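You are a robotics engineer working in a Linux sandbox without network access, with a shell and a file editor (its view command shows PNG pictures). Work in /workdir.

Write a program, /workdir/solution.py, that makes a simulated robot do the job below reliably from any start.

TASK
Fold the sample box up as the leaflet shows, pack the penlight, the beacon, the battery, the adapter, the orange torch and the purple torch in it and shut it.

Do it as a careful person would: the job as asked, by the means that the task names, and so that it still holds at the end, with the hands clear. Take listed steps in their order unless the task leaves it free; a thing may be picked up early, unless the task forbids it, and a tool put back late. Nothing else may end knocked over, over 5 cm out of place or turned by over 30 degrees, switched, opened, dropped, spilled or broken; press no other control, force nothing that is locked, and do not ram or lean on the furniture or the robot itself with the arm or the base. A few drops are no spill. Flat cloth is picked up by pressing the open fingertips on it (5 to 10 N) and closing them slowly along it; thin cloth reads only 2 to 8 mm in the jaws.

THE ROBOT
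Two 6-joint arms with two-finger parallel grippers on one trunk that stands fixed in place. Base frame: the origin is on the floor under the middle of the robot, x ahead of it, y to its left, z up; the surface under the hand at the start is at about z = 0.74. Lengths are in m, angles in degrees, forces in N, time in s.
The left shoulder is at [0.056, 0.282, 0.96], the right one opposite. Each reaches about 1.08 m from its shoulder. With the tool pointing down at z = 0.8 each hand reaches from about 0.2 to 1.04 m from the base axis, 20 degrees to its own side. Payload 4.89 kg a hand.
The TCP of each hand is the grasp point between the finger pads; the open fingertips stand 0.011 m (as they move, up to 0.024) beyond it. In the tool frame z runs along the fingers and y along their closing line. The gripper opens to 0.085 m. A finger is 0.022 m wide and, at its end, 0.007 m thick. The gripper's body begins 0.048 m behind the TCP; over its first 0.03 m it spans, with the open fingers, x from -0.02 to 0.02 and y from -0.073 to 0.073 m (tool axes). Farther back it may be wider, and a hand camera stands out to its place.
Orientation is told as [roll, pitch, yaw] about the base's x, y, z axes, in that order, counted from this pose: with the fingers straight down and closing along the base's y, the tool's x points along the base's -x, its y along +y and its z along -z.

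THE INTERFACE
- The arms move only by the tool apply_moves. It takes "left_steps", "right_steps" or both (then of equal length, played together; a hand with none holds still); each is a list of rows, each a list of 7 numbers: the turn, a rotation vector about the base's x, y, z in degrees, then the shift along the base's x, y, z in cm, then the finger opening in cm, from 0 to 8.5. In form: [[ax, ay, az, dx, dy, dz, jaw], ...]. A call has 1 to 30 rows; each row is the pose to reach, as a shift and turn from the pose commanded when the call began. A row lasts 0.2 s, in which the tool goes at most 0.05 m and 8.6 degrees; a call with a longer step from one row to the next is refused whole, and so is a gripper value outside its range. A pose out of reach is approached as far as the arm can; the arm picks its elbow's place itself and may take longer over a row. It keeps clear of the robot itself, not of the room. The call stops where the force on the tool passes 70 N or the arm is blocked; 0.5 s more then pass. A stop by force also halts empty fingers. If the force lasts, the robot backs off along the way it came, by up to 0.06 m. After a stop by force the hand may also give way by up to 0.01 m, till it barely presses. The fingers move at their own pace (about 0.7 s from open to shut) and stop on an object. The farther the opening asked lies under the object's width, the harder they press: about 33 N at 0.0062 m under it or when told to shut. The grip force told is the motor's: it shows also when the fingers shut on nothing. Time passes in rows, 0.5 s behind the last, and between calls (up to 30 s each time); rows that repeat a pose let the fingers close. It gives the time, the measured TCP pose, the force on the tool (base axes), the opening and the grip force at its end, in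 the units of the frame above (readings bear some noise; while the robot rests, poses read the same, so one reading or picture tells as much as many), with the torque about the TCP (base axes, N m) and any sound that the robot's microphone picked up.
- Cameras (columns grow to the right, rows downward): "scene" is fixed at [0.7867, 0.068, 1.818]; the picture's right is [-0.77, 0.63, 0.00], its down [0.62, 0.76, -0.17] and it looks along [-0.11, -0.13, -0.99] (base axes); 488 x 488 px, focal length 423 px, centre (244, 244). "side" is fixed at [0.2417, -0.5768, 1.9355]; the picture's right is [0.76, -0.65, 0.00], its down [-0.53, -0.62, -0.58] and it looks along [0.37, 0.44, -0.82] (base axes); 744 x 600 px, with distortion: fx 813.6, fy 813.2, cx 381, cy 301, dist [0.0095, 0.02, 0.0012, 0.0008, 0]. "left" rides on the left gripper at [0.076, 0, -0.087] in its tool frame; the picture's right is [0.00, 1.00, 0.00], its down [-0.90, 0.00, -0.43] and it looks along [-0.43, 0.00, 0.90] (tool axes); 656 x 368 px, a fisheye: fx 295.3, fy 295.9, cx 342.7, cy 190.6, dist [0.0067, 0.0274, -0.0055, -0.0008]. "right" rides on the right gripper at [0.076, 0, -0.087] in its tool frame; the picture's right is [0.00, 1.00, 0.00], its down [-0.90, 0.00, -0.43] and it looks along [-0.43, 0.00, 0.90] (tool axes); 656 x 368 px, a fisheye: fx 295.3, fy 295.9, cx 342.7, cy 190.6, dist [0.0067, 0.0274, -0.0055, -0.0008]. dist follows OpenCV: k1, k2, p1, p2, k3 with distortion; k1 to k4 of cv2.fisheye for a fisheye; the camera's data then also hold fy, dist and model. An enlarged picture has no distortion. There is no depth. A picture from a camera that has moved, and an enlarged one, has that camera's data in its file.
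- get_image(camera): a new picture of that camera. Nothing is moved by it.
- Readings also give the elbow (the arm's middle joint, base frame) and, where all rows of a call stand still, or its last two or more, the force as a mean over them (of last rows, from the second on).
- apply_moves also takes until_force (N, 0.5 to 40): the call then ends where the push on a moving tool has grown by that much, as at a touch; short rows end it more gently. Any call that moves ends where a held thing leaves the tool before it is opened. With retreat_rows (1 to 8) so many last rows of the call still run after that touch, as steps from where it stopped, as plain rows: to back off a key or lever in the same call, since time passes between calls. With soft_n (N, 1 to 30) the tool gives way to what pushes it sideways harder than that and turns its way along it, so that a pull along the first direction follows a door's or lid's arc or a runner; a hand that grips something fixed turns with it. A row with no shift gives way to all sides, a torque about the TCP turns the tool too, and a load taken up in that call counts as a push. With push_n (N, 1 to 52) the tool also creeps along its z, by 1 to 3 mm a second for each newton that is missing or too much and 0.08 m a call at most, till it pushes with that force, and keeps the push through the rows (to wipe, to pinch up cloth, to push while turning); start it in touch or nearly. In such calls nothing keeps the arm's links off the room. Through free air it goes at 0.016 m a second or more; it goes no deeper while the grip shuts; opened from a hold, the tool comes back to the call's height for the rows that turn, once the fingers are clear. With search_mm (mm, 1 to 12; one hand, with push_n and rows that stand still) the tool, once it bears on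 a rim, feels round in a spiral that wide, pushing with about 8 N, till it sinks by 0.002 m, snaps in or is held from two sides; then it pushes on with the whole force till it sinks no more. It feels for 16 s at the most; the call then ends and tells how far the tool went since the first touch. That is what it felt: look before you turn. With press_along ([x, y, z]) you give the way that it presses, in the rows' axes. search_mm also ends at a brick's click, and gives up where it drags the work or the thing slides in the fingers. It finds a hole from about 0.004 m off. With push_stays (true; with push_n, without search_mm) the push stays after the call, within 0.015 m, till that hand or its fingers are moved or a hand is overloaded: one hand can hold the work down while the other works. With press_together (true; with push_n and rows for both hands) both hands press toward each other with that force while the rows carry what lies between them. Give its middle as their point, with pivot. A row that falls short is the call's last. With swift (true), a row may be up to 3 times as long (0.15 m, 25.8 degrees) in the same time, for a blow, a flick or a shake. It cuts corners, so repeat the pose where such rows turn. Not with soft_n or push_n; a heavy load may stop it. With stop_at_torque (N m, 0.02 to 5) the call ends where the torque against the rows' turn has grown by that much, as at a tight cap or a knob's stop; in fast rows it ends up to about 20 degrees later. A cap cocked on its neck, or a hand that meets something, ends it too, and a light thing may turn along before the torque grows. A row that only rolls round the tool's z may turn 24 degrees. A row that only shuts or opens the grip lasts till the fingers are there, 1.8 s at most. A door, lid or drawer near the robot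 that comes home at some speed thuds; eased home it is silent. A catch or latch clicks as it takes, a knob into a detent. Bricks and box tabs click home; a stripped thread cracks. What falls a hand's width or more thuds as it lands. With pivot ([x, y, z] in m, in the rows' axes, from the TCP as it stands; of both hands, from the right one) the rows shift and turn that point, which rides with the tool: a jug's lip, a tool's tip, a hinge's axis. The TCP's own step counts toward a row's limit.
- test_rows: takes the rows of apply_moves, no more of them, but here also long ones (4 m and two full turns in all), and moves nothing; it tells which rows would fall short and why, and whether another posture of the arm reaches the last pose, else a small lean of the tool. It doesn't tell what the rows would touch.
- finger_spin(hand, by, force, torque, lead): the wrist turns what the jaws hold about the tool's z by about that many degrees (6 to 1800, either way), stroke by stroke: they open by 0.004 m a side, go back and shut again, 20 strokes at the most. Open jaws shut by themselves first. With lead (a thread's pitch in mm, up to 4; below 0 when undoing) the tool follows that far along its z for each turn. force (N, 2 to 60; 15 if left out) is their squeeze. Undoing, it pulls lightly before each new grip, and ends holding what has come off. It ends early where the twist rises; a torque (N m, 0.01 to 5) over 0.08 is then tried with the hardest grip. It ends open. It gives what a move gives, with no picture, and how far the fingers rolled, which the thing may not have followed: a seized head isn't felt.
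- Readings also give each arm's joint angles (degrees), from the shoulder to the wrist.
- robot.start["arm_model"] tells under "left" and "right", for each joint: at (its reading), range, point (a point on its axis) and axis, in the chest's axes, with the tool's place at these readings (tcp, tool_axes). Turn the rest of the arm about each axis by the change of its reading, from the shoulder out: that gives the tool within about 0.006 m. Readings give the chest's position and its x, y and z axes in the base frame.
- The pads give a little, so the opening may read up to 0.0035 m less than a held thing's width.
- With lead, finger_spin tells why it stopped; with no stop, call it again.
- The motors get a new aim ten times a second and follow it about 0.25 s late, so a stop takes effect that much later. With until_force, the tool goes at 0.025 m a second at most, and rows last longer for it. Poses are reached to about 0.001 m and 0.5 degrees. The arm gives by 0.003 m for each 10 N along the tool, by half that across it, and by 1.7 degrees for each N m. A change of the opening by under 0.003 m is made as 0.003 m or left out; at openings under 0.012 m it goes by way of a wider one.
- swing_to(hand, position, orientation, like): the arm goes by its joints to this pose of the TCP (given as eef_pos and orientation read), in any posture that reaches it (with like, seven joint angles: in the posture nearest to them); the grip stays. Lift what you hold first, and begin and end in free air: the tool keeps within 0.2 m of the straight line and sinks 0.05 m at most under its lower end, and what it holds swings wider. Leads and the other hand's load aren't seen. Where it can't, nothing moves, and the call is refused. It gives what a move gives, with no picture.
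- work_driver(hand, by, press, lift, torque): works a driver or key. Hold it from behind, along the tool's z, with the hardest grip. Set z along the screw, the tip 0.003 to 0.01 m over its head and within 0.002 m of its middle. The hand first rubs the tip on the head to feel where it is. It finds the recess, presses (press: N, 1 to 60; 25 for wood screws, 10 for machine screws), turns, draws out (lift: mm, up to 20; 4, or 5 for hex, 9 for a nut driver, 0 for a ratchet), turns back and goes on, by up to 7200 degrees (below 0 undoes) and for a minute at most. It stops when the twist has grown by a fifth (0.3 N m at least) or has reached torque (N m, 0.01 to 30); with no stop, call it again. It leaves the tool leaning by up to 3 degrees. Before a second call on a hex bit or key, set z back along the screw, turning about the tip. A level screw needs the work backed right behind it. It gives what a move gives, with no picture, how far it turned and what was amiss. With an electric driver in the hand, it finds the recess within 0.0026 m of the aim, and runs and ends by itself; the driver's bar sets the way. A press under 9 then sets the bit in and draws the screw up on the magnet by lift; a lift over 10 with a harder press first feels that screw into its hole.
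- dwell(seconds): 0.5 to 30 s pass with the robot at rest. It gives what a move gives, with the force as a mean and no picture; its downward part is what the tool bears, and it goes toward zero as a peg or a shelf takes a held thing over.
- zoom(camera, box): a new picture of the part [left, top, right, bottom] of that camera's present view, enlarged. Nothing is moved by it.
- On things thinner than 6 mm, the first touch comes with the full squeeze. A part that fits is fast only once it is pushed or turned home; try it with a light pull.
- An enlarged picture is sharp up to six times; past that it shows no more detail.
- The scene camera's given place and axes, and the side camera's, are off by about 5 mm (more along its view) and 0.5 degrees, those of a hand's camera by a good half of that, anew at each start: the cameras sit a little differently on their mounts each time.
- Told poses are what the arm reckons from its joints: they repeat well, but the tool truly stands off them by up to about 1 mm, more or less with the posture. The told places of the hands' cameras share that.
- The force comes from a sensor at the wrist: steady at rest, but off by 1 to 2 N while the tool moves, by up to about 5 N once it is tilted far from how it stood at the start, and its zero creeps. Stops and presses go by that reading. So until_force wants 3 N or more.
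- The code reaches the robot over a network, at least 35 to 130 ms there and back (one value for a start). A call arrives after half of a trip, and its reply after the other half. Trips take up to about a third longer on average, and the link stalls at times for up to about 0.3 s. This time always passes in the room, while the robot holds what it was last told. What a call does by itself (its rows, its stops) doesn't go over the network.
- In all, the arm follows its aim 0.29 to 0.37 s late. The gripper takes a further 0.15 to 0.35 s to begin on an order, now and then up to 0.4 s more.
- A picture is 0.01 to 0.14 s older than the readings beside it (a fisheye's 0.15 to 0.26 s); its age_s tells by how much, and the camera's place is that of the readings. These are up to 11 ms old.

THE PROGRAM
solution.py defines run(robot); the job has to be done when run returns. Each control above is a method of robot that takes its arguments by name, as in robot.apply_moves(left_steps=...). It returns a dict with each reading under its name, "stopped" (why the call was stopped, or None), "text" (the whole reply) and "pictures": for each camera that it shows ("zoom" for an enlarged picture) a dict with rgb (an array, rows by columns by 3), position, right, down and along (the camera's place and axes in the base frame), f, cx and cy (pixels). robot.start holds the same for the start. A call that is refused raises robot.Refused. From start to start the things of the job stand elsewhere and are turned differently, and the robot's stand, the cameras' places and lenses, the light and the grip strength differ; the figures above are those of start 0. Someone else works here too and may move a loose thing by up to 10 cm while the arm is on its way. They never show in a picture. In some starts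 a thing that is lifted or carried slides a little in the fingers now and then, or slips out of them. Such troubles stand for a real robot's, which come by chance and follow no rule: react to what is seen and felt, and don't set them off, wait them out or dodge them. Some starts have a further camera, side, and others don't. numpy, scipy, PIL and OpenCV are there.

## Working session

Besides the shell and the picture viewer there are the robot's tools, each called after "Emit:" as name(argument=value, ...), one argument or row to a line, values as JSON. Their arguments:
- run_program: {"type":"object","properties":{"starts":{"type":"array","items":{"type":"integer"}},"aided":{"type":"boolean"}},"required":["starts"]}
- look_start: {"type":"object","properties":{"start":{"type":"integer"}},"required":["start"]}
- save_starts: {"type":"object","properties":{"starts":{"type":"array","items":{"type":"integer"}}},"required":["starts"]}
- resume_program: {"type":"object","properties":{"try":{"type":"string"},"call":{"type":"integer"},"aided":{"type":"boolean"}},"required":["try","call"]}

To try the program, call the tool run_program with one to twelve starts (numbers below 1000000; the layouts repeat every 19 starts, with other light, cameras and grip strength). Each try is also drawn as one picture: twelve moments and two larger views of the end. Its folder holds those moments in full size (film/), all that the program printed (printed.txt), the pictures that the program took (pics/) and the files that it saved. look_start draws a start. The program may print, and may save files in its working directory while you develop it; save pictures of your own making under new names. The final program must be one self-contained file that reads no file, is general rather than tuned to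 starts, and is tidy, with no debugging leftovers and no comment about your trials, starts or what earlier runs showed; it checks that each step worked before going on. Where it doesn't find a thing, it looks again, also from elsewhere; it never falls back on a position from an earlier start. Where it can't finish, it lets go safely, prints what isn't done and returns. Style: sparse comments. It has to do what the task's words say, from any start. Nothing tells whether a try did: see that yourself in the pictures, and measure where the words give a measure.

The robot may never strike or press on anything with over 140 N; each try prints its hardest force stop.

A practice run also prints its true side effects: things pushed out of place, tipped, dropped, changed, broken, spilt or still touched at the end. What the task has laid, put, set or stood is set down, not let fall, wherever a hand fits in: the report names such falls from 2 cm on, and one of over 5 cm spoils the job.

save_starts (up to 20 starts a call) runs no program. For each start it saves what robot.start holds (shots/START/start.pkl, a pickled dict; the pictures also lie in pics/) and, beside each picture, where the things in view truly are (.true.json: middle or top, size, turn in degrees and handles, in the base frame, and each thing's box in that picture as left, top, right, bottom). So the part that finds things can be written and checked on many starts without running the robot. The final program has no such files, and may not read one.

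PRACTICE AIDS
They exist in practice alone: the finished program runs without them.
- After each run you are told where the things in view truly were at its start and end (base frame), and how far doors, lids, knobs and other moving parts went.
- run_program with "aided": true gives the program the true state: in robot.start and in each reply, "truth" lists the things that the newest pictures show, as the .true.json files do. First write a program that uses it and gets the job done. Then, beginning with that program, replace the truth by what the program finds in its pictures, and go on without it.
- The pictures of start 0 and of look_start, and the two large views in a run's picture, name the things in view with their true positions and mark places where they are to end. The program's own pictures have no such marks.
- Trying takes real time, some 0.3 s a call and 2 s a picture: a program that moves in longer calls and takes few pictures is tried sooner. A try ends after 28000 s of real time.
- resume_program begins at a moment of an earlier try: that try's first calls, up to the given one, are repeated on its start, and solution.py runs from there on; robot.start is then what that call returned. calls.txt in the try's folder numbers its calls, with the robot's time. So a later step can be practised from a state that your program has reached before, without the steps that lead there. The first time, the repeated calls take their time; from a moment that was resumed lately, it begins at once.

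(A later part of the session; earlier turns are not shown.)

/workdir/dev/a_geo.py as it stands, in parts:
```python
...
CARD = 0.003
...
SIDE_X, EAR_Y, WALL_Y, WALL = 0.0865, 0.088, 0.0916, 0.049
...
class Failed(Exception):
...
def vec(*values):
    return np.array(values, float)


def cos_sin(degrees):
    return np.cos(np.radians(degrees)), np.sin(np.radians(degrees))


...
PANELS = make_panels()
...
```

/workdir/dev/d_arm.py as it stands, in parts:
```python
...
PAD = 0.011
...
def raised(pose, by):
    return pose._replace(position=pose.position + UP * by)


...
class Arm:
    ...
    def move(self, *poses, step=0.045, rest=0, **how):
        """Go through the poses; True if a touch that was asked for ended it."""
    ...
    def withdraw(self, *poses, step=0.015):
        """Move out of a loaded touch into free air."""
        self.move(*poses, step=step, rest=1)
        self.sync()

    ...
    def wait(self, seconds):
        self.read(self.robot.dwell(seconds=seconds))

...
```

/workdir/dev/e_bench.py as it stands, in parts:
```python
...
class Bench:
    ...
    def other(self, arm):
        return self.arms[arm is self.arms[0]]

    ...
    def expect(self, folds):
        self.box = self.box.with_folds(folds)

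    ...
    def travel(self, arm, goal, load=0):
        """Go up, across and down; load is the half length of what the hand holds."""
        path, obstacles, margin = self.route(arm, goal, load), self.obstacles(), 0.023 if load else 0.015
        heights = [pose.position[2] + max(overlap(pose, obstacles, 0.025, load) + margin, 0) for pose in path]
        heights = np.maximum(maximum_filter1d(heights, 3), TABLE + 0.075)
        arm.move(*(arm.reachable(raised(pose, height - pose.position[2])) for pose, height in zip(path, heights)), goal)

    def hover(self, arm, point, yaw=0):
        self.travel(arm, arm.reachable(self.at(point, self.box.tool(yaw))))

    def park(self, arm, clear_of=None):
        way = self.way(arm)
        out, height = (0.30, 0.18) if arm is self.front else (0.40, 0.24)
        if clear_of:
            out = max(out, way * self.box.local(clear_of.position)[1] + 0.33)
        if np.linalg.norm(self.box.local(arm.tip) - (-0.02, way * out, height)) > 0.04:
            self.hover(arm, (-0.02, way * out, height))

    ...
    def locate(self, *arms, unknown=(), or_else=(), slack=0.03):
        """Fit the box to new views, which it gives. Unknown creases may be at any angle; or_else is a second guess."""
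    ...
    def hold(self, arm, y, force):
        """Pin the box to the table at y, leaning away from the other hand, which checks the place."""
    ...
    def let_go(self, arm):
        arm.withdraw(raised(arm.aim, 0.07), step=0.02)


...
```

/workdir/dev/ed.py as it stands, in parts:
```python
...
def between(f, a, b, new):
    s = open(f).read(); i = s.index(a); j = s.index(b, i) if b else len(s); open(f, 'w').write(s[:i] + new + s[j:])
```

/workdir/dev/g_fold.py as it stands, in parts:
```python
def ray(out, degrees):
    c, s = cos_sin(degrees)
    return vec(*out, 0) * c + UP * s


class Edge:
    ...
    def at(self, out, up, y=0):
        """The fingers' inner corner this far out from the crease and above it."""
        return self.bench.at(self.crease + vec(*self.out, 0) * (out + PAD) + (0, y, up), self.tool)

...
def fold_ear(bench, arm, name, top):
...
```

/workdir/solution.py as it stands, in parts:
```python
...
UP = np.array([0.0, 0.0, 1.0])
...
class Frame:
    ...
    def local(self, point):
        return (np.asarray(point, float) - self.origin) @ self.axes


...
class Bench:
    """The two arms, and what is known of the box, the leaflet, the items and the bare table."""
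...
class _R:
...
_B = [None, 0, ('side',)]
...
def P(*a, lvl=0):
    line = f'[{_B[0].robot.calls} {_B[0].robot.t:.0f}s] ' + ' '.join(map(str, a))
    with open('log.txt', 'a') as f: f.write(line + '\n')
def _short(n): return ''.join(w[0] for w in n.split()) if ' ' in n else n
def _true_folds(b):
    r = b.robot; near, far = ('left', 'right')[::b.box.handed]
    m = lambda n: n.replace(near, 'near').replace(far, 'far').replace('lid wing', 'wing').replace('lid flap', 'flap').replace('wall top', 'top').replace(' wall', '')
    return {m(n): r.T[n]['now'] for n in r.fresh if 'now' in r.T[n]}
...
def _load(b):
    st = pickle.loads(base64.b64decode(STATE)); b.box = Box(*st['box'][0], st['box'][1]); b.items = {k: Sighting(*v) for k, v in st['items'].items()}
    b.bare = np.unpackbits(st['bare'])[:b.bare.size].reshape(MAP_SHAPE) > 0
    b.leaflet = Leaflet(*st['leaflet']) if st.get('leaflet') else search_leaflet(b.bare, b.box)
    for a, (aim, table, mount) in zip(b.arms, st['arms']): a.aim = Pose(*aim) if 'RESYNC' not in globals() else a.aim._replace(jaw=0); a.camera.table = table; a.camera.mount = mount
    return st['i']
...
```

```bash
cd /workdir/dev; cat e_bench.py h_run.py z_dbg.py build.py lg.py br.py
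```

```text
SIDES, WINGS = ('near side', 'far side'), ('near wing', 'far wing')
EARS = ('near front ear', 'far front ear', 'near back ear', 'far back ear')
LID_UP = {'back': 40, 'lid': 1, 'flap': 46, 'near wing': 93, 'far wing': 93}
SPRUNG_OPEN = {**LID_UP, 'back': 60, 'lid': 55}


class Bench:
    """The two arms, and what is known of the box, the leaflet, the items and the bare table."""

    def __init__(self, robot):
        self.robot, self.arms = robot, [Arm(robot, side) for side in HANDS]
        self.box, self.leaflet, self.items, self.bare = None, None, {}, np.zeros(MAP_SHAPE, bool)

    @property
    def front(self):
        return self.arms[self.box.handed > 0]

    @property
    def back(self):
        return self.arms[self.box.handed < 0]

    def other(self, arm):
        return self.arms[arm is self.arms[0]]

    def at(self, point, tool, jaw=0):
        return tip_pose(self.box.world(point), tool, jaw)

    def offset(self, pose, by):
        return pose._replace(position=pose.position + self.box.axes @ by)

    def expect(self, folds):
        self.box = self.box.with_folds(folds)

    def way(self, arm):
        """The side of the box, along its y, that this arm works from."""
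        return -1 if arm is self.front else 1

    def obstacles(self, box=None):
        return np.vstack([thing.surface() for thing in (box or self.box, self.leaflet) if thing])

    def corners(self, start, end, load):
        """The way from start to end, clear of the leaflet and, with a load, round the raised lid."""
        if not self.leaflet:
            return np.array([start, end])
        ahead, aside = -0.035 - load / 2, Leaflet.HALF + 0.11
        exits = [(ahead, y, 0) for y in (-aside, aside, *self.leaflet.local([start, end])[:, 1])]
        round_lid = [(x, y, 0) for x in (-0.13, 0.13) for y in (0.06, 0.36)]
        nodes = np.vstack([start, end, self.leaflet.world(exits), self.box.world(round_lid)]) * (1, 1, 0)
        lines = np.linspace(nodes[:, None], nodes[None], 30)
        x, y, _ = self.leaflet.local(lines).T
        toll = 1 + 1000 * np.minimum(x - ahead, aside - abs(y)).clip(0)
        if load and self.box.folds.get('back', 0) > 15:
            toll += 4 * (abs(self.box.local(lines)[..., :2] - (0, 0.215)) < (0.125, 0.14)).all(-1).T
        _, before = shortest_path(toll.mean(-1) * cdist(nodes, nodes) + 0.005, indices=1, return_predecessors=True)
        order = [0]
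        while order[-1] != 1:
            order.append(before[order[-1]])
        return nodes[order]

    def route(self, arm, goal, load):
        """Poses on the way to the goal, which keep to this arm's side of the other hand."""
        corners = self.corners(arm.aim.position, goal.position, load)
        run = np.r_[0, np.cumsum(np.linalg.norm(np.diff(corners[:, :2], axis=0), axis=1) + 1e-6)]
        count = int(max(run[-1] / 0.035, turn_between(arm.aim, goal) / 8)) + 1
        path, way = [blend(arm.aim, goal, k / count) for k in range(count + 1)], self.way(arm)
        for k, pose in enumerate(path[1:-1], 1):
            pose.position[:2] = [np.interp(run[-1] * k / count, run, corners[:, i]) for i in (0, 1)]
            x, y, _ = (pose.position - self.other(arm).tip) @ self.box.axes
            if abs(x) < 0.125:
                path[k] = self.offset(pose, (0, way * max(0, 0.1 - way * y), 0))
        return path

    def travel(self, arm, goal, load=0):
        """Go up, across and down; load is the half length of what the hand holds."""
        path, obstacles, margin = self.route(arm, goal, load), self.obstacles(), 0.023 if load else 0.015
        heights = [pose.position[2] + max(overlap(pose, obstacles, 0.025, load) + margin, 0) for pose in path]
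        heights = np.maximum(maximum_filter1d(heights, 3), TABLE + 0.075)
        arm.move(*(arm.reachable(raised(pose, height - pose.position[2])) for pose, height in zip(path, heights)), goal)

    def hover(self, arm, point, yaw=0):
        self.travel(arm, arm.reachable(self.at(point, self.box.tool(yaw))))

    def park(self, arm, clear_of=None):
        way = self.way(arm)
        out, height = (0.30, 0.18) if arm is self.front else (0.40, 0.24)
        if clear_of:
            out = max(out, way * self.box.local(clear_of.position)[1] + 0.33)
        if np.linalg.norm(self.box.local(arm.tip) - (-0.02, way * out, height)) > 0.04:
            self.hover(arm, (-0.02, way * out, height))

    def note(self, views):
        """Map the bare table and keep the best sighting of each item in these views."""
        seen = [sight_items(view, self.box) for view in views]
        for name in KINDS:
            sightings = [sighting for found in seen for sighting in found[name]
                         if sighting.doubt < CLEAR_SIGHT or name not in self.items]
            if sightings:
                self.items[name] = min(sightings, key=lambda sighting: sighting.doubt + 0.004 * sighting.slant)
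        for view in views:
            self.bare |= view.plan(view.table, MAP_CORNER, MAP_SHAPE, MAP_CELL, 0) > 0.5

    def locate(self, *arms, unknown=(), or_else=(), slack=0.03):
        """Fit the box to new views, which it gives. Unknown creases may be at any angle; or_else is a second guess."""
        def likeliest(*changes):
            """The box as it is expected, unless one of the changes fits clearly better."""
            guesses = [box, *map(box.with_folds, changes)]
            return min(guesses, key=lambda guess: sum(view.mismatch(guess) for view in views) + 100 * (guess is not box))

        for _ in range(3):
            views, box = [arm.look() for arm in arms], self.box
            box = likeliest(dict(or_else))
            for name in unknown:
                box = likeliest(*({name: angle} for angle in range(-40 * (name in EARS), 101, 10)))
            loose = [name for name, angle in box.folds.items() if angle not in (0, 90) or name in unknown]
            box = (fit_box(views, box, loose, slack=slack)
                   or fit_box(views, search_box(views, box.folds, box.pose[2] + np.arange(-45, 46, 3)), loose))
            if box:
                self.box = box
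                return views
            for arm in arms:
                arm.move(arm.reachable(raised(arm.aim, 0.05)))
        raise Failed('the box is not to be seen')

    def review(self, unknown=(), or_else=()):
        """Look the box and the items over from both sides."""
        for arm in self.arms:
            self.park(arm)
        self.note(self.locate(*self.arms, unknown=unknown, or_else=or_else))

    def hold(self, arm, y, force):
        """Pin the box to the table at y, leaning away from the other hand, which checks the place."""
        way, helper = self.way(arm), self.other(arm)
        for _ in range(3):
            tool = self.box.tool(-90 * way, lean_y=26 * way)
            self.travel(arm, self.at((0, y, 0.018), tool, 0.03))
            if arm.touch(self.at((0, y, -0.004), tool, 0.03)):
                arm.press(force, -UP)
                arm.pin(force)
            self.hover(helper, (0.02, y - 0.13 * way, 0.14))
            self.locate(helper)
            if np.linalg.norm(self.box.local(arm.tip) - (0, y, 0.005)) < 0.009:
                return
            self.let_go(arm)
        raise Failed('the box could not be held down')

    def let_go(self, arm):
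        arm.withdraw(raised(arm.aim, 0.07), step=0.02)


def find_blank(bench):
    """Find the blank, then view it from several sides to learn how the cameras sit."""
    views = [View(bench.robot.start['pictures'][arm.side], arm.camera) for arm in bench.arms]
    for x, y in ((0.6, 0.3), (0.72, 0.2), (0.5, 0.2), (0.6, 0.4)):
        bench.box = fit_box(views, search_box(views, {}, range(-180, 180, 3)), calibrate=True)
        if bench.box:
            for arm in bench.arms:
                bench.park(arm)
                views.append(arm.look())
            for arm, point, yaw in ((bench.front, (0.02, -0.02, 0.14), 0), (bench.front, (0, -0.12, 0.15), 90),
                                    (bench.back, (0, 0.27, 0.15), -90), (bench.back, (0.02, 0.18, 0.14), 0)):
                bench.hover(arm, point, yaw)
                views.append(arm.look())
            bench.box = fit_box(views, bench.box, calibrate=True)
        if bench.box:
            bench.note(views)
            bench.leaflet = search_leaflet(bench.bare, bench.box)
            return
        for arm in bench.arms:
            arm.move(Pose(vec(x, y * arm.outward, TABLE + 0.3), FINGERS_DOWN, 0))
        views = [arm.look() for arm in bench.arms]
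    raise Failed('the blank is not to be seen')


# what is done, by which function, and the creases that it leaves at any angle when it is broken off
STEPS = (
    ('finding the blank', find_blank, ()),
    ('making room', make_room, ()),
    ('folding up the sides', fold_sides, SIDES),
    ('folding in the ears', fold_ears, EARS),
    ('rolling the front wall', roll_front_wall, ('front', 'top', 'inner')),
    ('creasing the wings and the flap', crease_lid, (*WINGS, 'flap')),
    ('raising the back wall and the lid', raise_lid, ('back',)),
    ('packing', pack, ()),
    ('shutting the box', shut, ('back', 'lid')),
)


def succeeds(action, *arguments):
    try:
        action(*arguments)
    except Exception as error:
        print(f'Trouble: {error}')
        return False
    return True


def draw_back(arm):
    arm.wait(0.5)
    arm.sync()
    if arm.aim.jaw == 0 and arm.opening > 0.0015 and not holds(arm):
        arm.set_jaw(arm.opening + 0.012)
    arm.withdraw(arm.reachable(arm.aim._replace(position=arm.aim.position - 0.07 * arm.rotation[:, 2])))


def release(bench):
    """Draw the hands back, the one that pins the box last, and put back what they hold."""
    for arm in sorted(bench.arms, key=lambda arm: arm.force[2]):
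        succeeds(draw_back, arm)
    for arm in bench.arms:
        succeeds(put_back, bench, arm)


def start_afresh(bench, creases):
    if bench.leaflet:
        bench.review(creases)
        if bench.box.folds.get('back', 0) < 15:
            make_room(bench)


def carry_out(bench, step, creases):
    """Do a step, starting it afresh after trouble; True if it got done."""
    for attempt in range(3):
        if (not attempt or succeeds(start_afresh, bench, creases)) and succeeds(step, bench):
            return True
        release(bench)
    return False


def run(robot):
    bench = Bench(robot)
    for index, (_, step, creases) in enumerate(STEPS):
        if not carry_out(bench, step, creases):
            print('Not done:', '; '.join(title for title, *_ in STEPS[index:]))
            return
    print('The box is folded, packed and shut.')


# ---------------- development hooks ----------------
import base64, pickle, time, traceback
np.set_printoptions(precision=1, suppress=True, linewidth=220)
class _R:
    def __init__(s, r): s._r, s.calls, s.T, s.fresh, s.t = r, BASE_CALLS, {}, set(), 0; s._note(r.start)
    def _note(s, r):
        s.t = r.get('time', s.t)
        if 'left_contact_force' in r: s.last = r
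        if r.get('truth'): s.fresh = set()
        for t in r.get('truth') or []:
            n = t['name'].replace('sample box ', '')
            if n == 'torch' and n in s.fresh and s.T[n]['centre'] != t['centre']: n = 'torch2'
            s.T[n] = t; s.fresh.add(n)
    def __getattr__(s, n):
        f = getattr(s._r, n)
        if n in ('start', 'Refused'): return f
        def g(**k):
            s.calls += 1; r = f(**k); s._note(r)
            st = r.get('stopped')
            if st and 'as was asked' not in st: P('STOP', st[:150], *[_B[0].box.local(r[h + '_eef_pos']) * 1e3 for h in HANDS if h in st and _B[0].box])
            for l in r.get('text', '').split('\n'):
                if 'heard' in l or 'short' in l: P(l[:150])
            return r
        return g
_B = [None, 0, ('side',)]
FINE = (8,)
def P(*a, lvl=0):
    line = f'[{_B[0].robot.calls} {_B[0].robot.t:.0f}s] ' + ' '.join(map(str, a))
    with open('log.txt', 'a') as f: f.write(line + '\n')
def _short(n): return ''.join(w[0] for w in n.split()) if ' ' in n else n
def _true_folds(b):
    r = b.robot; near, far = ('left', 'right')[::b.box.handed]
    m = lambda n: n.replace(near, 'near').replace(far, 'far').replace('lid wing', 'wing').replace('lid flap', 'flap').replace('wall top', 'top').replace(' wall', '')
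    return {m(n): r.T[n]['now'] for n in r.fresh if 'now' in r.T[n]}
def _wrap(owner, name, after):
    f = owner[name] if isinstance(owner, dict) else getattr(owner, name)
    def g(*a, **k):
        out = f(*a, **k); after(out, *a, **k); return out
    owner.__setitem__(name, g) if isinstance(owner, dict) else setattr(owner, name, g)
def _located(out, b, *a, **k):
    r = b.robot; t = _true_folds(b); e = ''
    if 'sample box' in r.fresh: e = f"err {(b.box.pose[:2] - r.T['sample box']['centre'][:2]) @ b.box.axes[:2, :2] * 1e3}"
    P('locate', b.box.pose * (1e3, 1e3, 1), e, 'm%d c%d' % fit_box.info[:2], *[f"{_short(n)}={b.box.folds.get(n, 0):.0f}/{t.get(n, np.nan):.0f}" for n in PANELS if b.box.folds.get(n, 0) not in (0, 90) or abs(t.get(n, b.box.folds.get(n, 0)) - b.box.folds.get(n, 0)) > 2])
_wrap(Bench, 'locate', _located)
_wrap(globals(), 'fit_box', lambda out, *a, **k: setattr(fit_box, 'info', fit_box.info) or (out is None and P('nofit', *fit_box.info[:3])))
def _moved(out, arm, rows, **how):
    b = _B[0]
    o = np.array(b.robot.last[b.other(arm).side + '_contact_force'])
    if b.box is not None and (VERBOSE or np.linalg.norm(arm.force) > 12 and 'push_n' not in how):
        P('  mv', arm.side[0], len(rows), 'tip', b.box.local(arm.tip) * 1e3, 'f', arm.force @ b.box.axes, 'j%.0f' % (arm.opening * 1e3), *how, *(['o', o @ b.box.axes] if np.linalg.norm(o) > 8 else []), lvl=1)
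_wrap(Arm, 'send', _moved)
_send = Arm.send
def _fine(arm, rows, **how):
    b = _B[0]
    if VERBOSE < 2 or how or _B[1] not in FINE or np.linalg.norm(rows[0].position - rows[min(1, len(rows) - 1)].position) > 0.0085: return _send(arm, rows, **how)
    for i in range(0, len(rows), 4):
        st = _send(arm, rows[i:i + 4])
        b.robot.get_image(camera='scene'); t = _true_folds(b)
        P('     ', *[f'{_short(n)}={v:.0f}' for n, v in sorted(t.items()) if abs(v) > 1], 'y=%.0f' % (1e3 * b.box.local(b.robot.T['sample box']['centre'])[1]))
        if st: return st
Arm.send = _fine
_together = move_together
def move_together(a, ra, c, rc):
    b = _B[0]; n = 2 if VERBOSE > 1 else 30
    for i in range(0, len(ra), n):
        _together(a, ra[i:i + n], c, rc[i:i + n]); _moved(None, a, ra); _moved(None, c, rc)
        if VERBOSE > 1:
            b.robot.get_image(camera='scene'); t = _true_folds(b); P('     ', *[f'{_short(n)}={v:.0f}' for n, v in sorted(t.items()) if abs(v) > 1], 'y=%.0f' % (1e3 * b.box.local(b.robot.T['sample box']['centre'])[1]))
_wrap(Edge, 'peel', lambda out, e, *a: P('peel edge %.1f end %.1f/%.0f' % (out * 1e3, (e.polar()[0] - e.length) * 1e3, e.polar()[1])))
def _found(out, b, name):
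    r = b.robot; ts = [r.T[n] for n in r.fresh if n.rstrip('2') == name.split()[-1]]
    e = min(((out.centre - t['centre'][:2]) * 1e3 for t in ts), key=np.linalg.norm) if ts else ''
    P('found', name, out.centre * 1e3, 'err', e, 'size', measure_patch.sizes[out.slant] * 1e3, 'slant %.2f doubt %.1f' % (out.slant, out.doubt * 1e3))
_wrap(globals(), 'find_item', _found)
_wrap(globals(), 'pick_up', lambda out, b, n, **k: P('picked', n, out[0].side, 'w%.1f' % (out[0].opening * 1e3)))
_wrap(globals(), 'set_down', lambda out, arm, pose, *a, **k: P('set', 'it', out, 'dz %.1f' % ((arm.position[2] - pose.position[2] - .06) * 1e3), 'w%.1f' % (arm.opening * 1e3)))
_wrap(globals(), 'relocate', lambda out, b, n, *a: out and P('relocated', n, b.items[n].centre * 1e3))
_wrap(globals(), 'free_place', lambda out, b, n, sh: out is None and P('NO PLACE', n))
_wrap(globals(), 'slide_blank', lambda out, b, s: P('slid', s * 1e3))
def _survey(out, b, arm):
    r = b.robot; n = r.calls
    cv2.imwrite(f'floor{n:03d}.png', out[1].astype(np.uint8) * 255)
    P('survey', ''.join(k[0] if k[0] in 'ao' else k[:2] for k in KINDS if k in out[0]), *[f"{n[:3]}{np.round(b.box.local(r.T[n]['centre']) * 1e3).astype(int)}" for n in sorted(r.fresh) if n.rstrip('2') in ('penlight', 'beacon', 'battery', 'adapter', 'torch') and max(abs(b.box.local(r.T[n]['centre'])[:2])) < 0.1 and _new(n, r.T[n]['centre'])])
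_seen = {}
def _new(n, c):
    n = n.rstrip('2'); old = _seen.setdefault(n, []); new = all(np.linalg.norm(np.subtract(c, o)) > 0.004 for o in old); old.append(c); return new
_wrap(globals(), 'survey_box', _survey)
_wrap(globals(), 'choose_slot', lambda out, n, *a: (max(abs(np.subtract(out, KINDS[n].slot))) > 0.003) and P('slot', n, np.multiply(out, (1e3, 1e3, 1))))
def _save(b, i):
    st = dict(i=i, calls=b.robot.calls, box=(tuple(b.box.pose), b.box.folds) if b.box else None, items={k: tuple(v) for k, v in b.items.items()}, bare=np.packbits(b.bare), leaflet=b.leaflet and tuple(b.leaflet.pose),
              arms=[(tuple(a.aim), a.camera.table, a.camera.mount) for a in b.arms])
    pickle.dump(st, open(f'state{i}.pkl', 'wb'))
def _load(b):
    st = pickle.loads(base64.b64decode(STATE)); b.box = Box(*st['box'][0], st['box'][1]); b.items = {k: Sighting(*v) for k, v in st['items'].items()}
    b.bare = np.unpackbits(st['bare'])[:b.bare.size].reshape(MAP_SHAPE) > 0
    b.leaflet = Leaflet(*st['leaflet']) if st.get('leaflet') else search_leaflet(b.bare, b.box)
    for a, (aim, table, mount) in zip(b.arms, st['arms']): a.aim = Pose(*aim) if 'RESYNC' not in globals() else a.aim._replace(jaw=0); a.camera.table = table; a.camera.mount = mount
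    return st['i']
def _traced(step):
    def g(b):
        try: step(b)
        except Exception as error:
            P('FAILED', repr(error) if not isinstance(error, Failed) else error, [f'{f.name}:{f.lineno}' for f in traceback.extract_tb(error.__traceback__)][1:]); raise
    return g
def run(robot):
    robot = _R(robot); b = _B[0] = Bench(robot); first = _load(b) if STATE else 0
    for i, (title, step, creases) in enumerate(STEPS[:LAST + 1]):
        if i < first: continue
        _save(b, i); P('==', i, title); _B[1] = i
        if 'RESYNC' in globals() and i == first:
            if i == 8: b.expect({name: 90 for name in PANELS if name != 'base'}); b.review(('lid', 'back'), or_else=SPRUNG_OPEN)
            else: b.review(creases)
        if not carry_out(b, _traced(step), creases): print('FAILED', title); return
        if i == 0: _located(None, b); P('mounts', [np.r_[a.camera.mount[:3] * 1e3, np.degrees(a.camera.mount[3:])] for a in b.arms], 'missing', [k for k in KINDS if k not in b.items])
    _save(b, LAST + 1); P('done'); print('done')
# build.py final | build.py dev [last=8] [verbose=0] [run step]
import sys, glob, base64, pickle, py_compile
a = sys.argv[1:] + [None] * 6
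src = ''.join(open(f'/workdir/dev/{f}.py').read() for f in ('a_geo', 'b_vis', 'c_items', 'd_arm', 'e_bench', 'f_carry', 'f_pack', 'g_fold', 'h_run'))
if a[0] == 'final':
    src = ''.join(l for l in src.splitlines(True) if '#DBG' not in l)
else:
    state, calls = '', 0
    if a[3]:
        d = sorted(glob.glob(f'/workdir/runs/{a[3]}*'))[0]; raw = open(f'{d}/state{a[4]}.pkl', 'rb').read(); state = base64.b64encode(raw).decode(); calls = pickle.loads(raw)['calls']
        if a[5]: calls = int(a[5]); src += '\nRESYNC = 1'
        print('resume', d.split('/')[-1], calls)
    src += f'\nLAST, VERBOSE, BASE_CALLS, STATE = {int(a[1] or 8)}, {int(a[2] or 0)}, {calls}, {state!r}\n' + open('/workdir/dev/z_dbg.py').read()
open('/workdir/solution.py', 'w').write(src); py_compile.compile('/workdir/solution.py', doraise=True); print(len(src.splitlines()), 'lines')
import sys, glob, os, re
# lg.py RUN|last[N] [steps with moves] [steps to show at all]
runs = sorted(glob.glob('/workdir/runs/*'))
a = sys.argv[1]
runs = runs[-int(a[4:] or 1):] if a.startswith('last') else glob.glob(f'/workdir/runs/{a}*')
fine = sys.argv[2] if len(sys.argv) > 2 else ''
only = sys.argv[3] if len(sys.argv) > 3 else '012345678'
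for run in runs:
    print('#####', run.split('/')[-1]); step = ''; out = []; last = {}
    for l in open(run + '/log.txt'):
        l = re.sub(r' +', ' ', l.rstrip()).replace('[ ', '[')
        if ' == ' in l: step = l.split(' == ')[1][0]; l = l[:l.index(' == ') + 5]
        if 'held thing' in l and step not in '17': continue
        detail = ' mv ' in l or re.match(r'\[\d+ \d+s\]( \w+=-?\d+)*$', l)
        if detail and step not in fine: continue
        if step not in only and 'FAILED' not in l and 'STOP' not in l: continue
        if detail and ' mv ' not in l:
            for k, v in re.findall(r'(\w+)=(-?\d+)', l):
                if last.get(k) != v: out[-1] += f' {k}={v}'; last[k] = v
            continue
        if 'locate' in l:
            def keep(m):
                k, a, b = m.groups(); old = last.get('L' + k); last['L' + k] = int(a)
                return m.group(0).replace('/nan', '') if old is None or abs(old - int(a)) > 3 or b != 'nan' and abs(int(a) - int(b)) > 4 else ''
            l = re.sub(r' (\w+)=(-?\d+)/(-?\w+)', keep, l)
        l = re.sub(r'stopped in row|; the commanded pose.*|\(the readings.*', '', l)
        out.append(l.replace(' mv ', ' ').replace('push_n press_along', 'push').replace(' j0', '')[:260])
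    print('\n'.join(out))
import sys, glob, re
runs = sorted(glob.glob('/workdir/runs/*')); a = sys.argv[1]
runs = runs[-int(a[4:] or 1):] if a.startswith('last') else sorted(glob.glob(f'/workdir/runs/{a}*'))
for run in runs:
    out, step, last = [], '', {}
    for l in open(run + '/log.txt'):
        l = re.sub(r' +', ' ', l.rstrip()).replace('[ ', '['); head, l = l.split('] ', 1); call = head[1:].split()[0]
        if l.startswith('== '): step = l[3]; out.append(f'|{step}@{call}' + (f'/{head.split()[1]}' if step in '278' else ''))
        elif l.startswith('FAILED'): out.append(f'\n  !!{call} ' + re.sub(r'stopped in row|\(the readings.*?one|the force on the tool passed its limit', '', l)[7:200] + '\n  ')
        elif l.startswith('STOP') and 'held thing' in l:
            m = re.search(r'\[(.*?)\]', l)
            if m and float(m[1].split()[2]) > 50 and step in '17' and not last.get('press'): out.append(f'SLIP{call}[{m[1]}]')
        elif l.startswith('locate'):
            vals = []
            for k, v, t in re.findall(r' (\w+)=(-?\d+)/(-?\w+)', l):
                want = {'2': ('ns', 'fs'), '3': ('ns', 'fs', 'nfe', 'ffe', 'nbe', 'fbe'), '5': ('nw', 'fw', 'flap'), '6': ('back',), '8': ('lid', 'back', 'flap')}.get(step, ())
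                val = int(t) if t != 'nan' else int(v)
                if k in want and val > -10 and (k not in last or abs(last[k] - val) > 3): vals.append(f'{k}{val}'); last[k] = val
            m = re.search(r'err \[(.*?)\]', l)
            if m and max(abs(float(x)) for x in m[1].split()) > 2.5: vals.append(f'ERR[{m[1]}]')
            out += vals
        elif l.startswith('mv'):
            if 'push_n' in l: last['press'] = 1
            elif 'until_force' in l: last['press'] = 0
        elif l.startswith('peel'):
            e, r = float(l.split()[2]), float(l.split()[4].split('/')[0])
            if abs(e) > 5 or r < -9: out.append(f'PEEL{call}({e},{r})')
        elif l.startswith('relocated'): out.append('mv:' + l.split()[1][:3])
        elif l.startswith('slid'): out.append(l.replace(' ', ''). replace('.', ' '))
        elif l.startswith('set') and ('False' in l or abs(float(re.search(r'dz (\S+)', l)[1])) > 3): out.append(f'{call}:' + l)
        elif l.startswith('survey'): out.append(re.sub(r'survey (\w*)', lambda m: 'S%d' % len(re.findall('pe|be|ba|a|o|pu', m[1])), l))
        elif l.startswith('found'):
            m = re.search(r'err \[(.*?)\]', l)
            if m and np_norm(m[1]) > 7 if (np_norm := lambda s: sum(float(x) ** 2 for x in s.split()) ** .5) else 0: out.append(f'FOUND{call} {l[6:9]}[{m[1]}]')
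        elif l.startswith('heard'): out.append(l[7:].replace('click', 'c').replace(', ', ''))
        elif l.startswith(('slot', 'nofit', 'done')) or 'NO PLACE' in l: out.append(l[:60])
        elif l.startswith('mounts') and not l.endswith('[]'): out.append(l[l.index('missing'):])
    print('#', run.split('/')[-1], ' '.join(out))
```

```bash
cd /workdir/dev; python3 lg.py 064 3 34 | sed 's/ o \[.*//' | cut -c1-230 | tail -n +60
```

```text
[170 339s] locate [581.5 -87.9 -17.8] err [0.8 -0.7] m279 c10 ffe=92/85
[171 341s] r 6 tip [-109.7 -129. 21.7] f [-0.3 0.4 -0.1]
[172 344s] r 16 tip [-73.9 -129. 20.3] f [-0.5 -0.2 -0.1] until_force
[173 345s] r 4 tip [-73.8 -130.1 69.8] f [-0. 0.1 -0.5]
[174 347s] r 6 tip [56.5 -122.9 21.6] f [-0.1 0.1 0.1]
[175 351s] r 16 tip [55.1 -61.8 21.7] f [-0.8 -0.9 0.2] until_force
[177 364s] r 6 tip [55.4 -112.9 22.1] f [-0.2 0.2 -0.3]
[178 365s] r 4 tip [55.3 -113.4 71.4] f [-0.2 0.2 -0.5]
[179 369s] r 14 tip [-0.3 -100.1 129.8] f [0.2 -0.2 -0.4]
[181 370s] locate [580.5 -87.6 -17.6] err [-1.3 -1. ] m227 c0
[182 371s] l 5 tip [-3. 6.4 48.4] f [0.4 0.4 -0.2] j30
[183 373s] l 3 tip [1.5 4.2 66. ] f [0.8 0.4 -0.8] j30
[184 374s] l 4 tip [-0.2 4.9 17.6] f [1.2 0.9 0.3] j30
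[185 376s] l 6 tip [-0. 4.9 9.2] f [0.7 0.5 1. ] j30 until_force
[186 378s] l 5 tip [0.2 4.7 8.6] f [-3.1 0.5 17.8] j31 push
[188 380s] l 3 tip [-0.2 4.8 8.5] f [0.9 1. 17.6] j30 push push_stays
[189 383s] r 14 tip [20. -124.4 139.1] f [-0.3 0.4 0.1]
[191 384s] locate [581.8 -88. -17.7] err [1.1 -0.7] m273 c6
[192 386s] r 6 tip [-108.4 -128.1 20.6] f [-0.3 0.1 0.3]
[193 389s] r 16 tip [-73.3 -127.8 19.2] f [-0.6 0.1 0.1] until_force
[194 390s] r 4 tip [-73.1 -129.5 69.6] f [0.2 0.2 -0.6]
[195 394s] r 14 tip [0.3 -99.7 129.6] f [-0.6 -0.1 -0.5]
[197 395s] locate [582.7 -86.5 -16.6] err [-0.1 -0.6] m227 c0 ffe=94/89
[198 397s] l 5 tip [-4.3 3.1 69.6] f [0.4 0.3 -0.6] j30
[199 399s] l 4 tip [0.6 5.1 18. ] f [0.6 0.8 0.3] j30
[200 400s] l 6 tip [0.8 5. 9.1] f [0.2 0.6 1.2] j30 until_force
[201 402s] l 5 tip [0.7 5. 8.8] f [0.5 -0.2 7.9] j30 push
[203 404s] l 3 tip [0.9 5. 8.8] f [-1.9 0.7 7.4] j30 push push_stays
[204 408s] r 14 tip [20.2 -124.3 139. ] f [-0.5 0. -0.2]
[206 409s] locate [583.7 -87.2 -16.7] err [1. -1.] m262 c6 ffe=95/89
[207 411s] r 6 tip [-108.4 -128. 21. ] f [0. -0.1 0. ]
[208 416s] r 16 tip [-53.2 -61.7 19.3] f [0.4 -0.9 -0.1] until_force
[210 429s] r 6 tip [-53.5 -112.2 17.7] f [0.3 0.4 -0.4]
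[211 430s] r 4 tip [-53.6 -112.5 68. ] f [-0.1 0.1 -0.8]
[212 434s] r 14 tip [0.3 -100.6 129.7] f [-0.4 0.1 -0.6]
[214 435s] locate [584.8 -85.8 -15.5] err [-1.2 -0.2] m240 c0 ns=90/88 nfe=92/89 ffe=97/89
[215 437s] l 5 tip [-1.3 3.6 75. ] f [0.7 0.1 -0.6] j30
[216 440s] l 14 tip [-19.7 400.4 240.6] f [0.2 -0.1 0. ]
[217 443s] r 6 tip [0.5 -5.5 18.5] f [-1.3 -2. -0.6] j30
[218 444s] r 6 tip [0.5 -5.4 8.6] f [-1.4 -2.1 0.3] j30 until_force
[219 446s] r 5 tip [0.9 -5.4 7.9] f [-6.6 -6.1 44.4] j32 push
[221 448s] r 3 tip [-0.5 -5.5 7.6] f [-1.2 2.7 44.8] j32 push push_stays
[222 452s] l 10 tip [20.2 125.3 140.9] f [0.2 -0.4 0.2]
[224 453s] locate [586.2 -85.3 -15.9] err [-0. 0.7] m313 c3 ffe=97/89
[225 455s] l 7 tip [-132.6 97.9 21.9] f [0.6 0.5 0.5]
[226 462s] l 18 tip [-58.7 57.7 22.1] f [1.3 0.8 -0.1] until_force
[228 475s] l 7 tip [-54.4 113.2 21.9] f [0.7 -0.4 0.1]
[229 477s] l 4 tip [-55. 113.5 71.8] f [0.8 -0.1 -0.1]
[230 479s] l 8 tip [135. 96. 20.7] f [0.2 0.1 0.2]
[231 486s] l 19 tip [60.8 56.8 22.3] f [-0.1 0.3 -0.3] until_force
[233 499s] l 7 tip [56.2 112.4 22.7] f [0.5 -0.5 0.1]
[234 500s] l 4 tip [56.2 112.7 72.9] f [0.8 0.6 0.1]
[235 504s] l 14 tip [-0.2 99.9 130.2] f [1. -0.3 0. ]
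[237 505s] locate [585.5 -86. -15.6] err [-0.4 -0.1] m194 c2 nbe=95/93 ffe=97/89 fbe=95/95
[238 507s] r 5 tip [-5. -8.5 48.9] f [-1.5 -1.9 -1.3] j30
[239 508s] r 3 tip [-1.5 -3.1 65.6] f [-1.8 -1.8 -1.4] j30
[240 512s] r 14 tip [-19.4 -300.1 180.6] f [-0.2 0.7 -0.5]
[240 512s] == 4
[248 524s] locate [585.6 -87.3 -15.6] err [0.6 -0.1] m280 c0 ffe=97/89
[258 545s] peel edge 0.6 end -4.7/51
[265 570s] heard: click, click
[272 586s] done
```

```bash
cd /workdir/dev; cat ed.py; python3 - <<'E'
from ed import *
between('g_fold.py', 'def fold_ear(', 'def roll_front_wall(', '''def fold_ear(bench, arm, name, top):
    """The push starts low down: a higher one tips the side inwards and wedges the ear on the flat wall."""
    side, crease, out, _ = PANELS[name]
    across, tool = PANELS[side][2], bench.box.tool()
    upright, inward = ray(across, bench.box.folds[side]), ray(across, bench.box.folds[side] + 90)
    foot = vec(SIDE_X * across[0], crease[1], CARD / 2)

    def against(angle, gap=0):
        c, s = cos_sin(angle)
        normal = (vec(*out, 0) * s - inward * c) * (1, 1, 0)
        normal /= np.linalg.norm(normal)
        standoff = CARD / 2 + gap + abs(normal) @ (PAD, 0.008, 0)
        hinge = foot + upright * np.interp(angle, (25, 65), (0.006, 0.02))
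        return bench.at(hinge + (vec(*out, 0) * c + inward * s) * 0.038 + normal * standoff, tool)

    first = min(bench.box.folds[name], 0.5 * top)
    bench.travel(arm, against(first, 0.014))
    caught = arm.move(*map(against, np.linspace(first, top, 14)), step=0.012, rest=1, until_force=12)
    if not caught:
        arm.wait(10)
        arm.move(*map(against, np.linspace(top, 70, 6)), step=0.015)
    arm.withdraw(raised(arm.aim, 0.06), step=0.025)
    bench.expect({name: 0 if caught else 0.59 * top})


def fold_ears(bench):
    for arm, ear, top in ((bench.front, 'front ear', 151), (bench.back, 'back ear', 160)):
        holder, way, due = bench.other(arm), bench.way(arm), ['near ' + ear, 'far ' + ear]
        bench.park(arm)
        bench.hold(holder, -0.02 * way, 30)
        for _ in range(4):
            for name in due:
                fold_ear(bench, arm, name, top)
            bench.hover(arm, (0, 0.1 * way, 0.13), -90 * way)
            bench.locate(arm, unknown=due)
            due = [name for name in due if bench.box.folds[name] < 55]
            if not due:
                break
        else:
            raise Failed(' and '.join(due) + ' would not stay folded')
        bench.let_go(holder)
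    bench.park(bench.front)


''')
E
grep -n "def fold_ear" -A3 g_fold.py | head; grep -c "def roll_front_wall" g_fold.py; python3 build.py dev 4 1 063_start40 3
```

```text
def sub(f, a, b):
    s = open(f).read(); assert s.count(a) == 1, (f, a, s.count(a)); open(f, 'w').write(s.replace(a, b))
def between(f, a, b, new):
    s = open(f).read(); i = s.index(a); j = s.index(b, i) if b else len(s); open(f, 'w').write(s[:i] + new + s[j:])
108:def fold_ear(bench, arm, name, top):
109-    """The push starts low down: a higher one tips the side inwards and wedges the ear on the flat wall."""
110-    side, crease, out, _ = PANELS[name]
111-    across, tool = PANELS[side][2], bench.box.tool()
--
133:def fold_ears(bench):
134-    for arm, ear, top in ((bench.front, 'front ear', 151), (bench.back, 'back ear', 160)):
135-        holder, way, due = bench.other(arm), bench.way(arm), ['near ' + ear, 'far ' + ear]
136-        bench.park(arm)
1
resume 063_start40 96
1594 lines
```

```bash
cd /workdir/dev; sed -i 's/bench.hold(holder, -0.02 \* way, 30)/bench.hold(holder, -0.005 * way, 46)/' ../solution.py; grep -n "bench.hold(holder" ../solution.py
```

```text
1228:        bench.hold(holder, -0.005 * way, 46)
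```

Emit:
resume_program(
  try="063_start40",
  call=96,
  aided=true,
)

```text
start 40: the program ran to its end; ended at 508 s after 161 calls; force stops 0; side effects: none; picture: runs/065_start40/film.png
truly, at the start (base frame, m): sample box middle [0.577, -0.089, 0.741], turned -21.0 degrees; penlight middle [0.597, 0.398, 0.749], turned 59.0 degrees; sample box inside top [0.577, -0.088, 0.743], turned -21.0 degrees; beacon middle [0.724, 0.368, 0.753], turned -82.0 degrees; battery middle [0.499, 0.234, 0.748], turned 45.0 degrees; adapter middle [0.728, -0.255, 0.751], turned -49.0 degrees; torch middle [0.488, -0.338, 0.751], turned -5.0 degrees; torch middle [0.753, -0.341, 0.751], turned -34.0 degrees; sample box front wall middle [0.535, -0.198, 0.741], turned to -0.0 degrees (shut 90.0, open 0.0); sample box wall top middle [0.525, -0.224, 0.741], turned to -0.0 degrees (shut 90.0, open 0.0); sample box inner wall middle [0.516, -0.25, 0.741], turned to 0.0 degrees (shut 90.0, open 0.0); sample box left front ear middle [0.431, -0.159, 0.741], turned to -0.0 degrees (shut 90.0, open 0.0); sample box right front ear middle [0.639, -0.239, 0.741], turned to -0.0 degrees (shut 90.0, open 0.0); sample box left side middle [0.473, -0.05, 0.741], turned to 0.0 degrees (shut 90.0, open 0.0); sample box lid flap middle [0.696, 0.222, 0.741], turned to 0.0 degrees (shut 90.0, open 0.0); sample box right side middle [0.681, -0.129, 0.741], turned to 0.0 degrees (shut 90.0, open 0.0)
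truly, at the end (base frame, m): sample box middle [0.579, -0.073, 0.741], turned -20.0 degrees; penlight middle [0.597, 0.398, 0.749], turned 59.0 degrees; sample box inside top [0.58, -0.072, 0.743], turned -20.0 degrees; beacon middle [0.724, 0.368, 0.753], turned -82.0 degrees; battery middle [0.499, 0.234, 0.748], turned 45.0 degrees; adapter middle [0.759, -0.251, 0.751], turned -48.0 degrees; torch middle [0.488, -0.338, 0.751], turned -5.0 degrees; torch middle [0.753, -0.341, 0.751], turned -34.0 degrees; sample box left side middle [0.5, -0.044, 0.766], turned to 94.8 degrees (shut 90.0, open 0.0); sample box right side middle [0.659, -0.102, 0.766], turned to 94.9 degrees (shut 90.0, open 0.0); sample box back wall middle [0.619, 0.036, 0.741], turned to -0.0 degrees (shut 90.0, open 0.0); sample box right back ear middle [0.713, -0.006, 0.767], turned to -41.1 degrees (shut 90.0, open 0.0); sample box left back ear middle [0.52, 0.064, 0.767], turned to -42.9 degrees (shut 90.0, open 0.0); sample box front wall middle [0.539, -0.183, 0.742], turned to 0.1 degrees (shut 90.0, open 0.0); sample box left front ear middle [0.462, -0.155, 0.766], turned to 4.7 degrees (shut 90.0, open 0.0); sample box right front ear middle [0.616, -0.212, 0.766], turned to 4.5 degrees (shut 90.0, open 0.0)
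truly, parts that move: sample box front wall turns from 90 (shut) to 0 (open) degrees: -0 at the start, -0 to 0.2 on the way, 0.1 at the end; sample box wall top turns from 90 (shut) to 0 (open) degrees: -0 at the start, -0 to 0.8 on the way, 0.6 at the end; sample box inner wall turns from 90 (shut) to 0 (open) degrees: 0 at the start, 0 to 0.1 on the way, 0 at the end; sample box left front ear turns from 90 (shut) to 0 (open) degrees: -0 at the start, -43.2 to 21.4 on the way, 4.7 at the end; sample box right front ear turns from 90 (shut) to 0 (open) degrees: -0 at the start, -41.4 to 25.9 on the way, 4.5 at the end; sample box left side turns from 90 (shut) to 0 (open) degrees: 0 at the start, 0 to 95.4 on the way, 94.8 at the end; sample box lid flap turns from 90 (shut) to 0 (open) degrees: 0 at the start, 0 to 0.1 on the way, 0.1 at the end; sample box right side turns from 90 (shut) to 0 (open) degrees: 0 at the start, 0 to 95.1 on the way, 94.9 at the end
Trouble: near front ear and far front ear would not stay folded
Trouble: near front ear and far front ear would not stay folded
Trouble: near front ear and far front ear would not stay folded
FAILED folding in the ears
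```

```bash
cd /workdir/dev; python3 lg.py 065 3 34 | sed 's/ o \[.*//' | cut -c1-200 | head -70
```

```text
##### 065_start40
[96 201s] == 3
[97 204s] r 14 tip [-20.6 -299.9 180.8] f [-0.3 0.3 -0.4]
[98 205s] l 4 tip [-6.1 7.2 41.7] f [0. 1.1 -0.3] j30
[99 207s] l 3 tip [-0. 4.7 18.1] f [0.3 1.1 0.3] j30
[100 208s] l 6 tip [-0.1 4.7 9. ] f [0.3 0.7 1. ] j30 until_force
[101 210s] l 5 tip [0.7 4.9 8.2] f [-9.2 0.1 44.6] j32 push
[103 212s] l 3 tip [-0.8 4.7 8.2] f [-1.3 0. 44.6] j32 push push_stays
[104 215s] r 8 tip [19.6 -124.6 140.9] f [-0.4 -0.3 -0.6]
[106 216s] locate [576.3 -89.2 -20.7] err [0.7 -1. ] m258 c2 ns=97/95 nfe=-46 nbe=-42/-43 fs=95/95 ffe=-45/-41 fbe=-41/-41
[107 218s] r 8 tip [-133.4 -92.8 11.8] f [-0.2 0. 0.2]
[108 222s] r 21 tip [-83.5 -128.3 7. ] f [-0.5 -0.3 -0.3] until_force
[109 223s] r 4 tip [-84.2 -128.9 66.6] f [-0.4 0.2 -0.8]
[110 226s] r 10 tip [133.6 -94.6 10.2] f [-0.3 0.1 0. ]
[111 230s] r 21 tip [82.5 -129.5 7.9] f [-0.1 -0.5 0.8] until_force
[112 232s] r 4 tip [82.6 -129.3 66.8] f [-0.7 -0.2 -0.8]
[113 235s] r 14 tip [0.4 -100.2 129.5] f [0.1 0.1 -0.4]
[115 236s] locate [576.9 -88.8 -20.1] err [-0.8 -1.1] m207 c0 nfe=5/5 ffe=5/4
[116 240s] r 15 tip [-109.6 -128.8 6.8] f [-0.3 -0.1 -0.1]
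[117 242s] r 16 tip [-83.1 -130. 5.7] f [-0.9 0. 0.1] until_force
[118 244s] r 4 tip [-83. -131.2 65.7] f [-0.2 -0.2 -0.5]
[119 246s] r 9 tip [110.1 -128.3 7.5] f [-0.5 0.1 0.3]
[120 249s] r 16 tip [85.1 -129.1 6.2] f [-0.1 -0.4 0.1] until_force
[121 250s] r 4 tip [84.8 -129.8 65.4] f [-0.4 0.1 -0.8]
[122 254s] r 14 tip [-0.1 -99.6 130. ] f [-0.3 -0.4 -0.5]
[124 255s] locate [576.8 -88.8 -20.1] err [-0.8 -1.2] m208 c0
[125 259s] r 15 tip [-110.1 -127.7 7.3] f [-0.4 -0.3 -0.1]
[126 261s] r 16 tip [-83.3 -129.5 5.6] f [-1.5 0.2 0.2] until_force
[127 262s] r 4 tip [-83.7 -131.1 65.3] f [-0.3 -0.1 -0.5]
[128 265s] r 9 tip [110.2 -127.9 7.8] f [-0.2 0.2 -0.1]
[129 267s] r 16 tip [83.6 -129.4 7.2] f [0.3 -0.1 0.1] until_force
[130 269s] r 4 tip [83.6 -131. 66. ] f [-0.3 0.1 -0.7]
[131 272s] r 14 tip [-0.5 -99.5 129.7] f [0.1 -0.4 -0.3]
[133 273s] locate [577.2 -88.3 -20.1] err [-0.7 -0.6] m206 c0
[134 277s] r 15 tip [-110.4 -127.9 7.4] f [-0.6 -0.2 0.1]
[135 279s] r 16 tip [-83.7 -129.2 5.9] f [-0.3 -0. 0.1] until_force
[136 281s] r 4 tip [-83.2 -130.7 65.5] f [-0.7 0.2 -0.9]
[137 283s] r 9 tip [110.2 -128. 7.3] f [0. 0.2 0.2]
[138 286s] r 16 tip [84.8 -129. 6.6] f [-0.3 -0.7 0.6] until_force
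[139 287s] r 4 tip [84.8 -129. 65.6] f [-0.2 -0.1 -0.7]
[140 291s] r 14 tip [-0.3 -100.1 129.7] f [0.3 -0.1 -0.3]
[142 292s] locate [577.2 -88.3 -20.1] err [-0.6 -0.6] m205 c0
[142 292s] FAILED near front ear and far front ear would not stay folded ['fold_ears:1238']
[144 295s] r 6 tip [0.2 -100.4 200.1] f [-0.4 0.1 -0.5]
[146 297s] l 6 tip [-6.4 29.7 39.5] f [0.5 0.2 -0.2] j30
[147 299s] l 4 tip [-2.1 35.5 70.2] f [0.3 0. -0.6] j30
[148 302s] l 14 tip [-19.4 399.4 240.2] f [0.9 -0.1 0. ]
[149 307s] r 14 tip [-20.2 -299.4 179.5] f [-0. 0.6 0. ]
[153 309s] locate [578.5 -82.9 -20.2] err [0.4 0.3] m856 c8
[154 314s] l 14 tip [0.4 4.7 18.6] f [0.5 0.7 0.5] j30
[155 315s] l 6 tip [0.5 5. 9.1] f [0.1 0.3 1.6] j30 until_force
[156 317s] l 5 tip [1.4 4.9 8.1] f [-8.5 -0.9 44.9] j32 push
[158 319s] l 3 tip [0.2 4.9 8.3] f [-0.8 0.9 44.5] j32 push push_stays
[159 323s] r 8 tip [19.7 -125.1 140.2] f [-0.1 0.1 0.2]
[161 324s] locate [578.5 -84.4 -20.2] err [1. -1.1] m291 c4
[162 326s] r 9 tip [-109.6 -127.8 7.3] f [-0.5 0.2 0.1]
[163 328s] r 16 tip [-84.7 -128.7 5.4] f [-0.5 0. -0.3] until_force
[164 330s] r 4 tip [-85.1 -129.7 64.6] f [-0.2 0.2 -0.5]
[165 332s] r 9 tip [110.1 -127.2 7.4] f [-0.5 0.4 -0.1]
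[166 335s] r 16 tip [84.6 -127.7 7.1] f [-0.1 0.2 0.2] until_force
[167 336s] r 4 tip [84.9 -128.1 67.6] f [-0.5 -0.2 -0.4]
[168 340s] r 14 tip [-0.2 -99.5 129.7] f [0. -0.3 -0.2]
[170 341s] locate [577.4 -83.4 -20.1] err [-0.4 -0.6] m207 c0
[171 345s] r 15 tip [-110. -128.2 6.7] f [0.1 0.3 0. ]
[172 347s] r 16 tip [-83.4 -129.8 5. ] f [-0.4 -0. 0.4] until_force
[173 348s] r 4 tip [-83.6 -131.7 65.4] f [-0.2 -0.3 -0.7]
[174 351s] r 9 tip [110.5 -127.8 7.4] f [-0.2 -0.1 0.4]
[175 353s] r 16 tip [85.3 -128.9 6. ] f [-0.3 -0.3 0.3] until_force
[176 355s] r 4 tip [84.9 -129.3 64.9] f [-0. 0.4 -0.8]
[177 358s] r 14 tip [0.4 -99.6 130.3] f [0. 0. -0.2]
```

```bash
cd /workdir/dev
cat > x4.py <<'E'

def run(robot):
    robot = _R(robot); b = _B[0] = Bench(robot); _load(b); _B[1] = 3
    arm = b.front; b.park(arm); b.hold(b.back, 0.005, 46)
    def tr(tag):
        b.robot.get_image(camera='scene'); t = _true_folds(b)
        P(tag, 'tip', b.box.local(arm.tip) * 1e3, 'f', arm.force @ b.box.axes, *[f'{_short(n)}={v:.1f}' for n, v in sorted(t.items()) if n in ('near side', 'far side', 'near front ear', 'far front ear', 'front', 'top')])
    def trial(name, nudge, zs):
        side, crease, out, _ = PANELS[name]
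        across, tool = PANELS[side][2], b.box.tool()
        inward = -vec(*across, 0); foot = vec(SIDE_X * across[0], crease[1], 0)
        if nudge:
            b.travel(arm, b.at((across[0] * 0.06, -0.055, 0.036), tool))
            arm.move(b.at((across[0] * (0.085 - PAD + 0.005), -0.055, 0.036), tool), step=0.004, rest=1); tr('nudged')
            arm.move(b.at((across[0] * 0.06, -0.055, 0.036), tool), step=0.01); tr('released')
        def against(angle, gap=0):
            c, s = cos_sin(angle)
            normal = vec(*out, 0) * s - inward * c
            standoff = CARD / 2 + gap + abs(normal) @ (PAD, 0.008, 0)
            return b.at(foot + UP * np.interp(angle, *zs) + (vec(*out, 0) * c + inward * s) * 0.038 + normal * standoff, tool)
        first = b.box.folds[name]
        b.travel(arm, against(first, 0.014))
        arm.move(*map(against, np.linspace(first, 8, 4)), step=0.01); tr('8')
        for a in range(12, 45, 4):
            arm.move(against(a)); tr(a)
            if np.linalg.norm(arm.force) > 12: break
        arm.move(against(-10, 0.005), step=0.01); tr('back')
        arm.move(raised(arm.aim, 0.06)); b.expect({name: -5})
    trial('near front ear', False, ((25, 65), (0.007, 0.02)))
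    trial('far front ear', True, ((10, 30, 65), (0.0055, 0.009, 0.02)))
    trial('near front ear', True, ((25, 65), (0.007, 0.02)))
E
python3 build.py dev 4 0 063_start40 3; cat x4.py >> ../solution.py
```

```text
resume 063_start40 96
1594 lines
```

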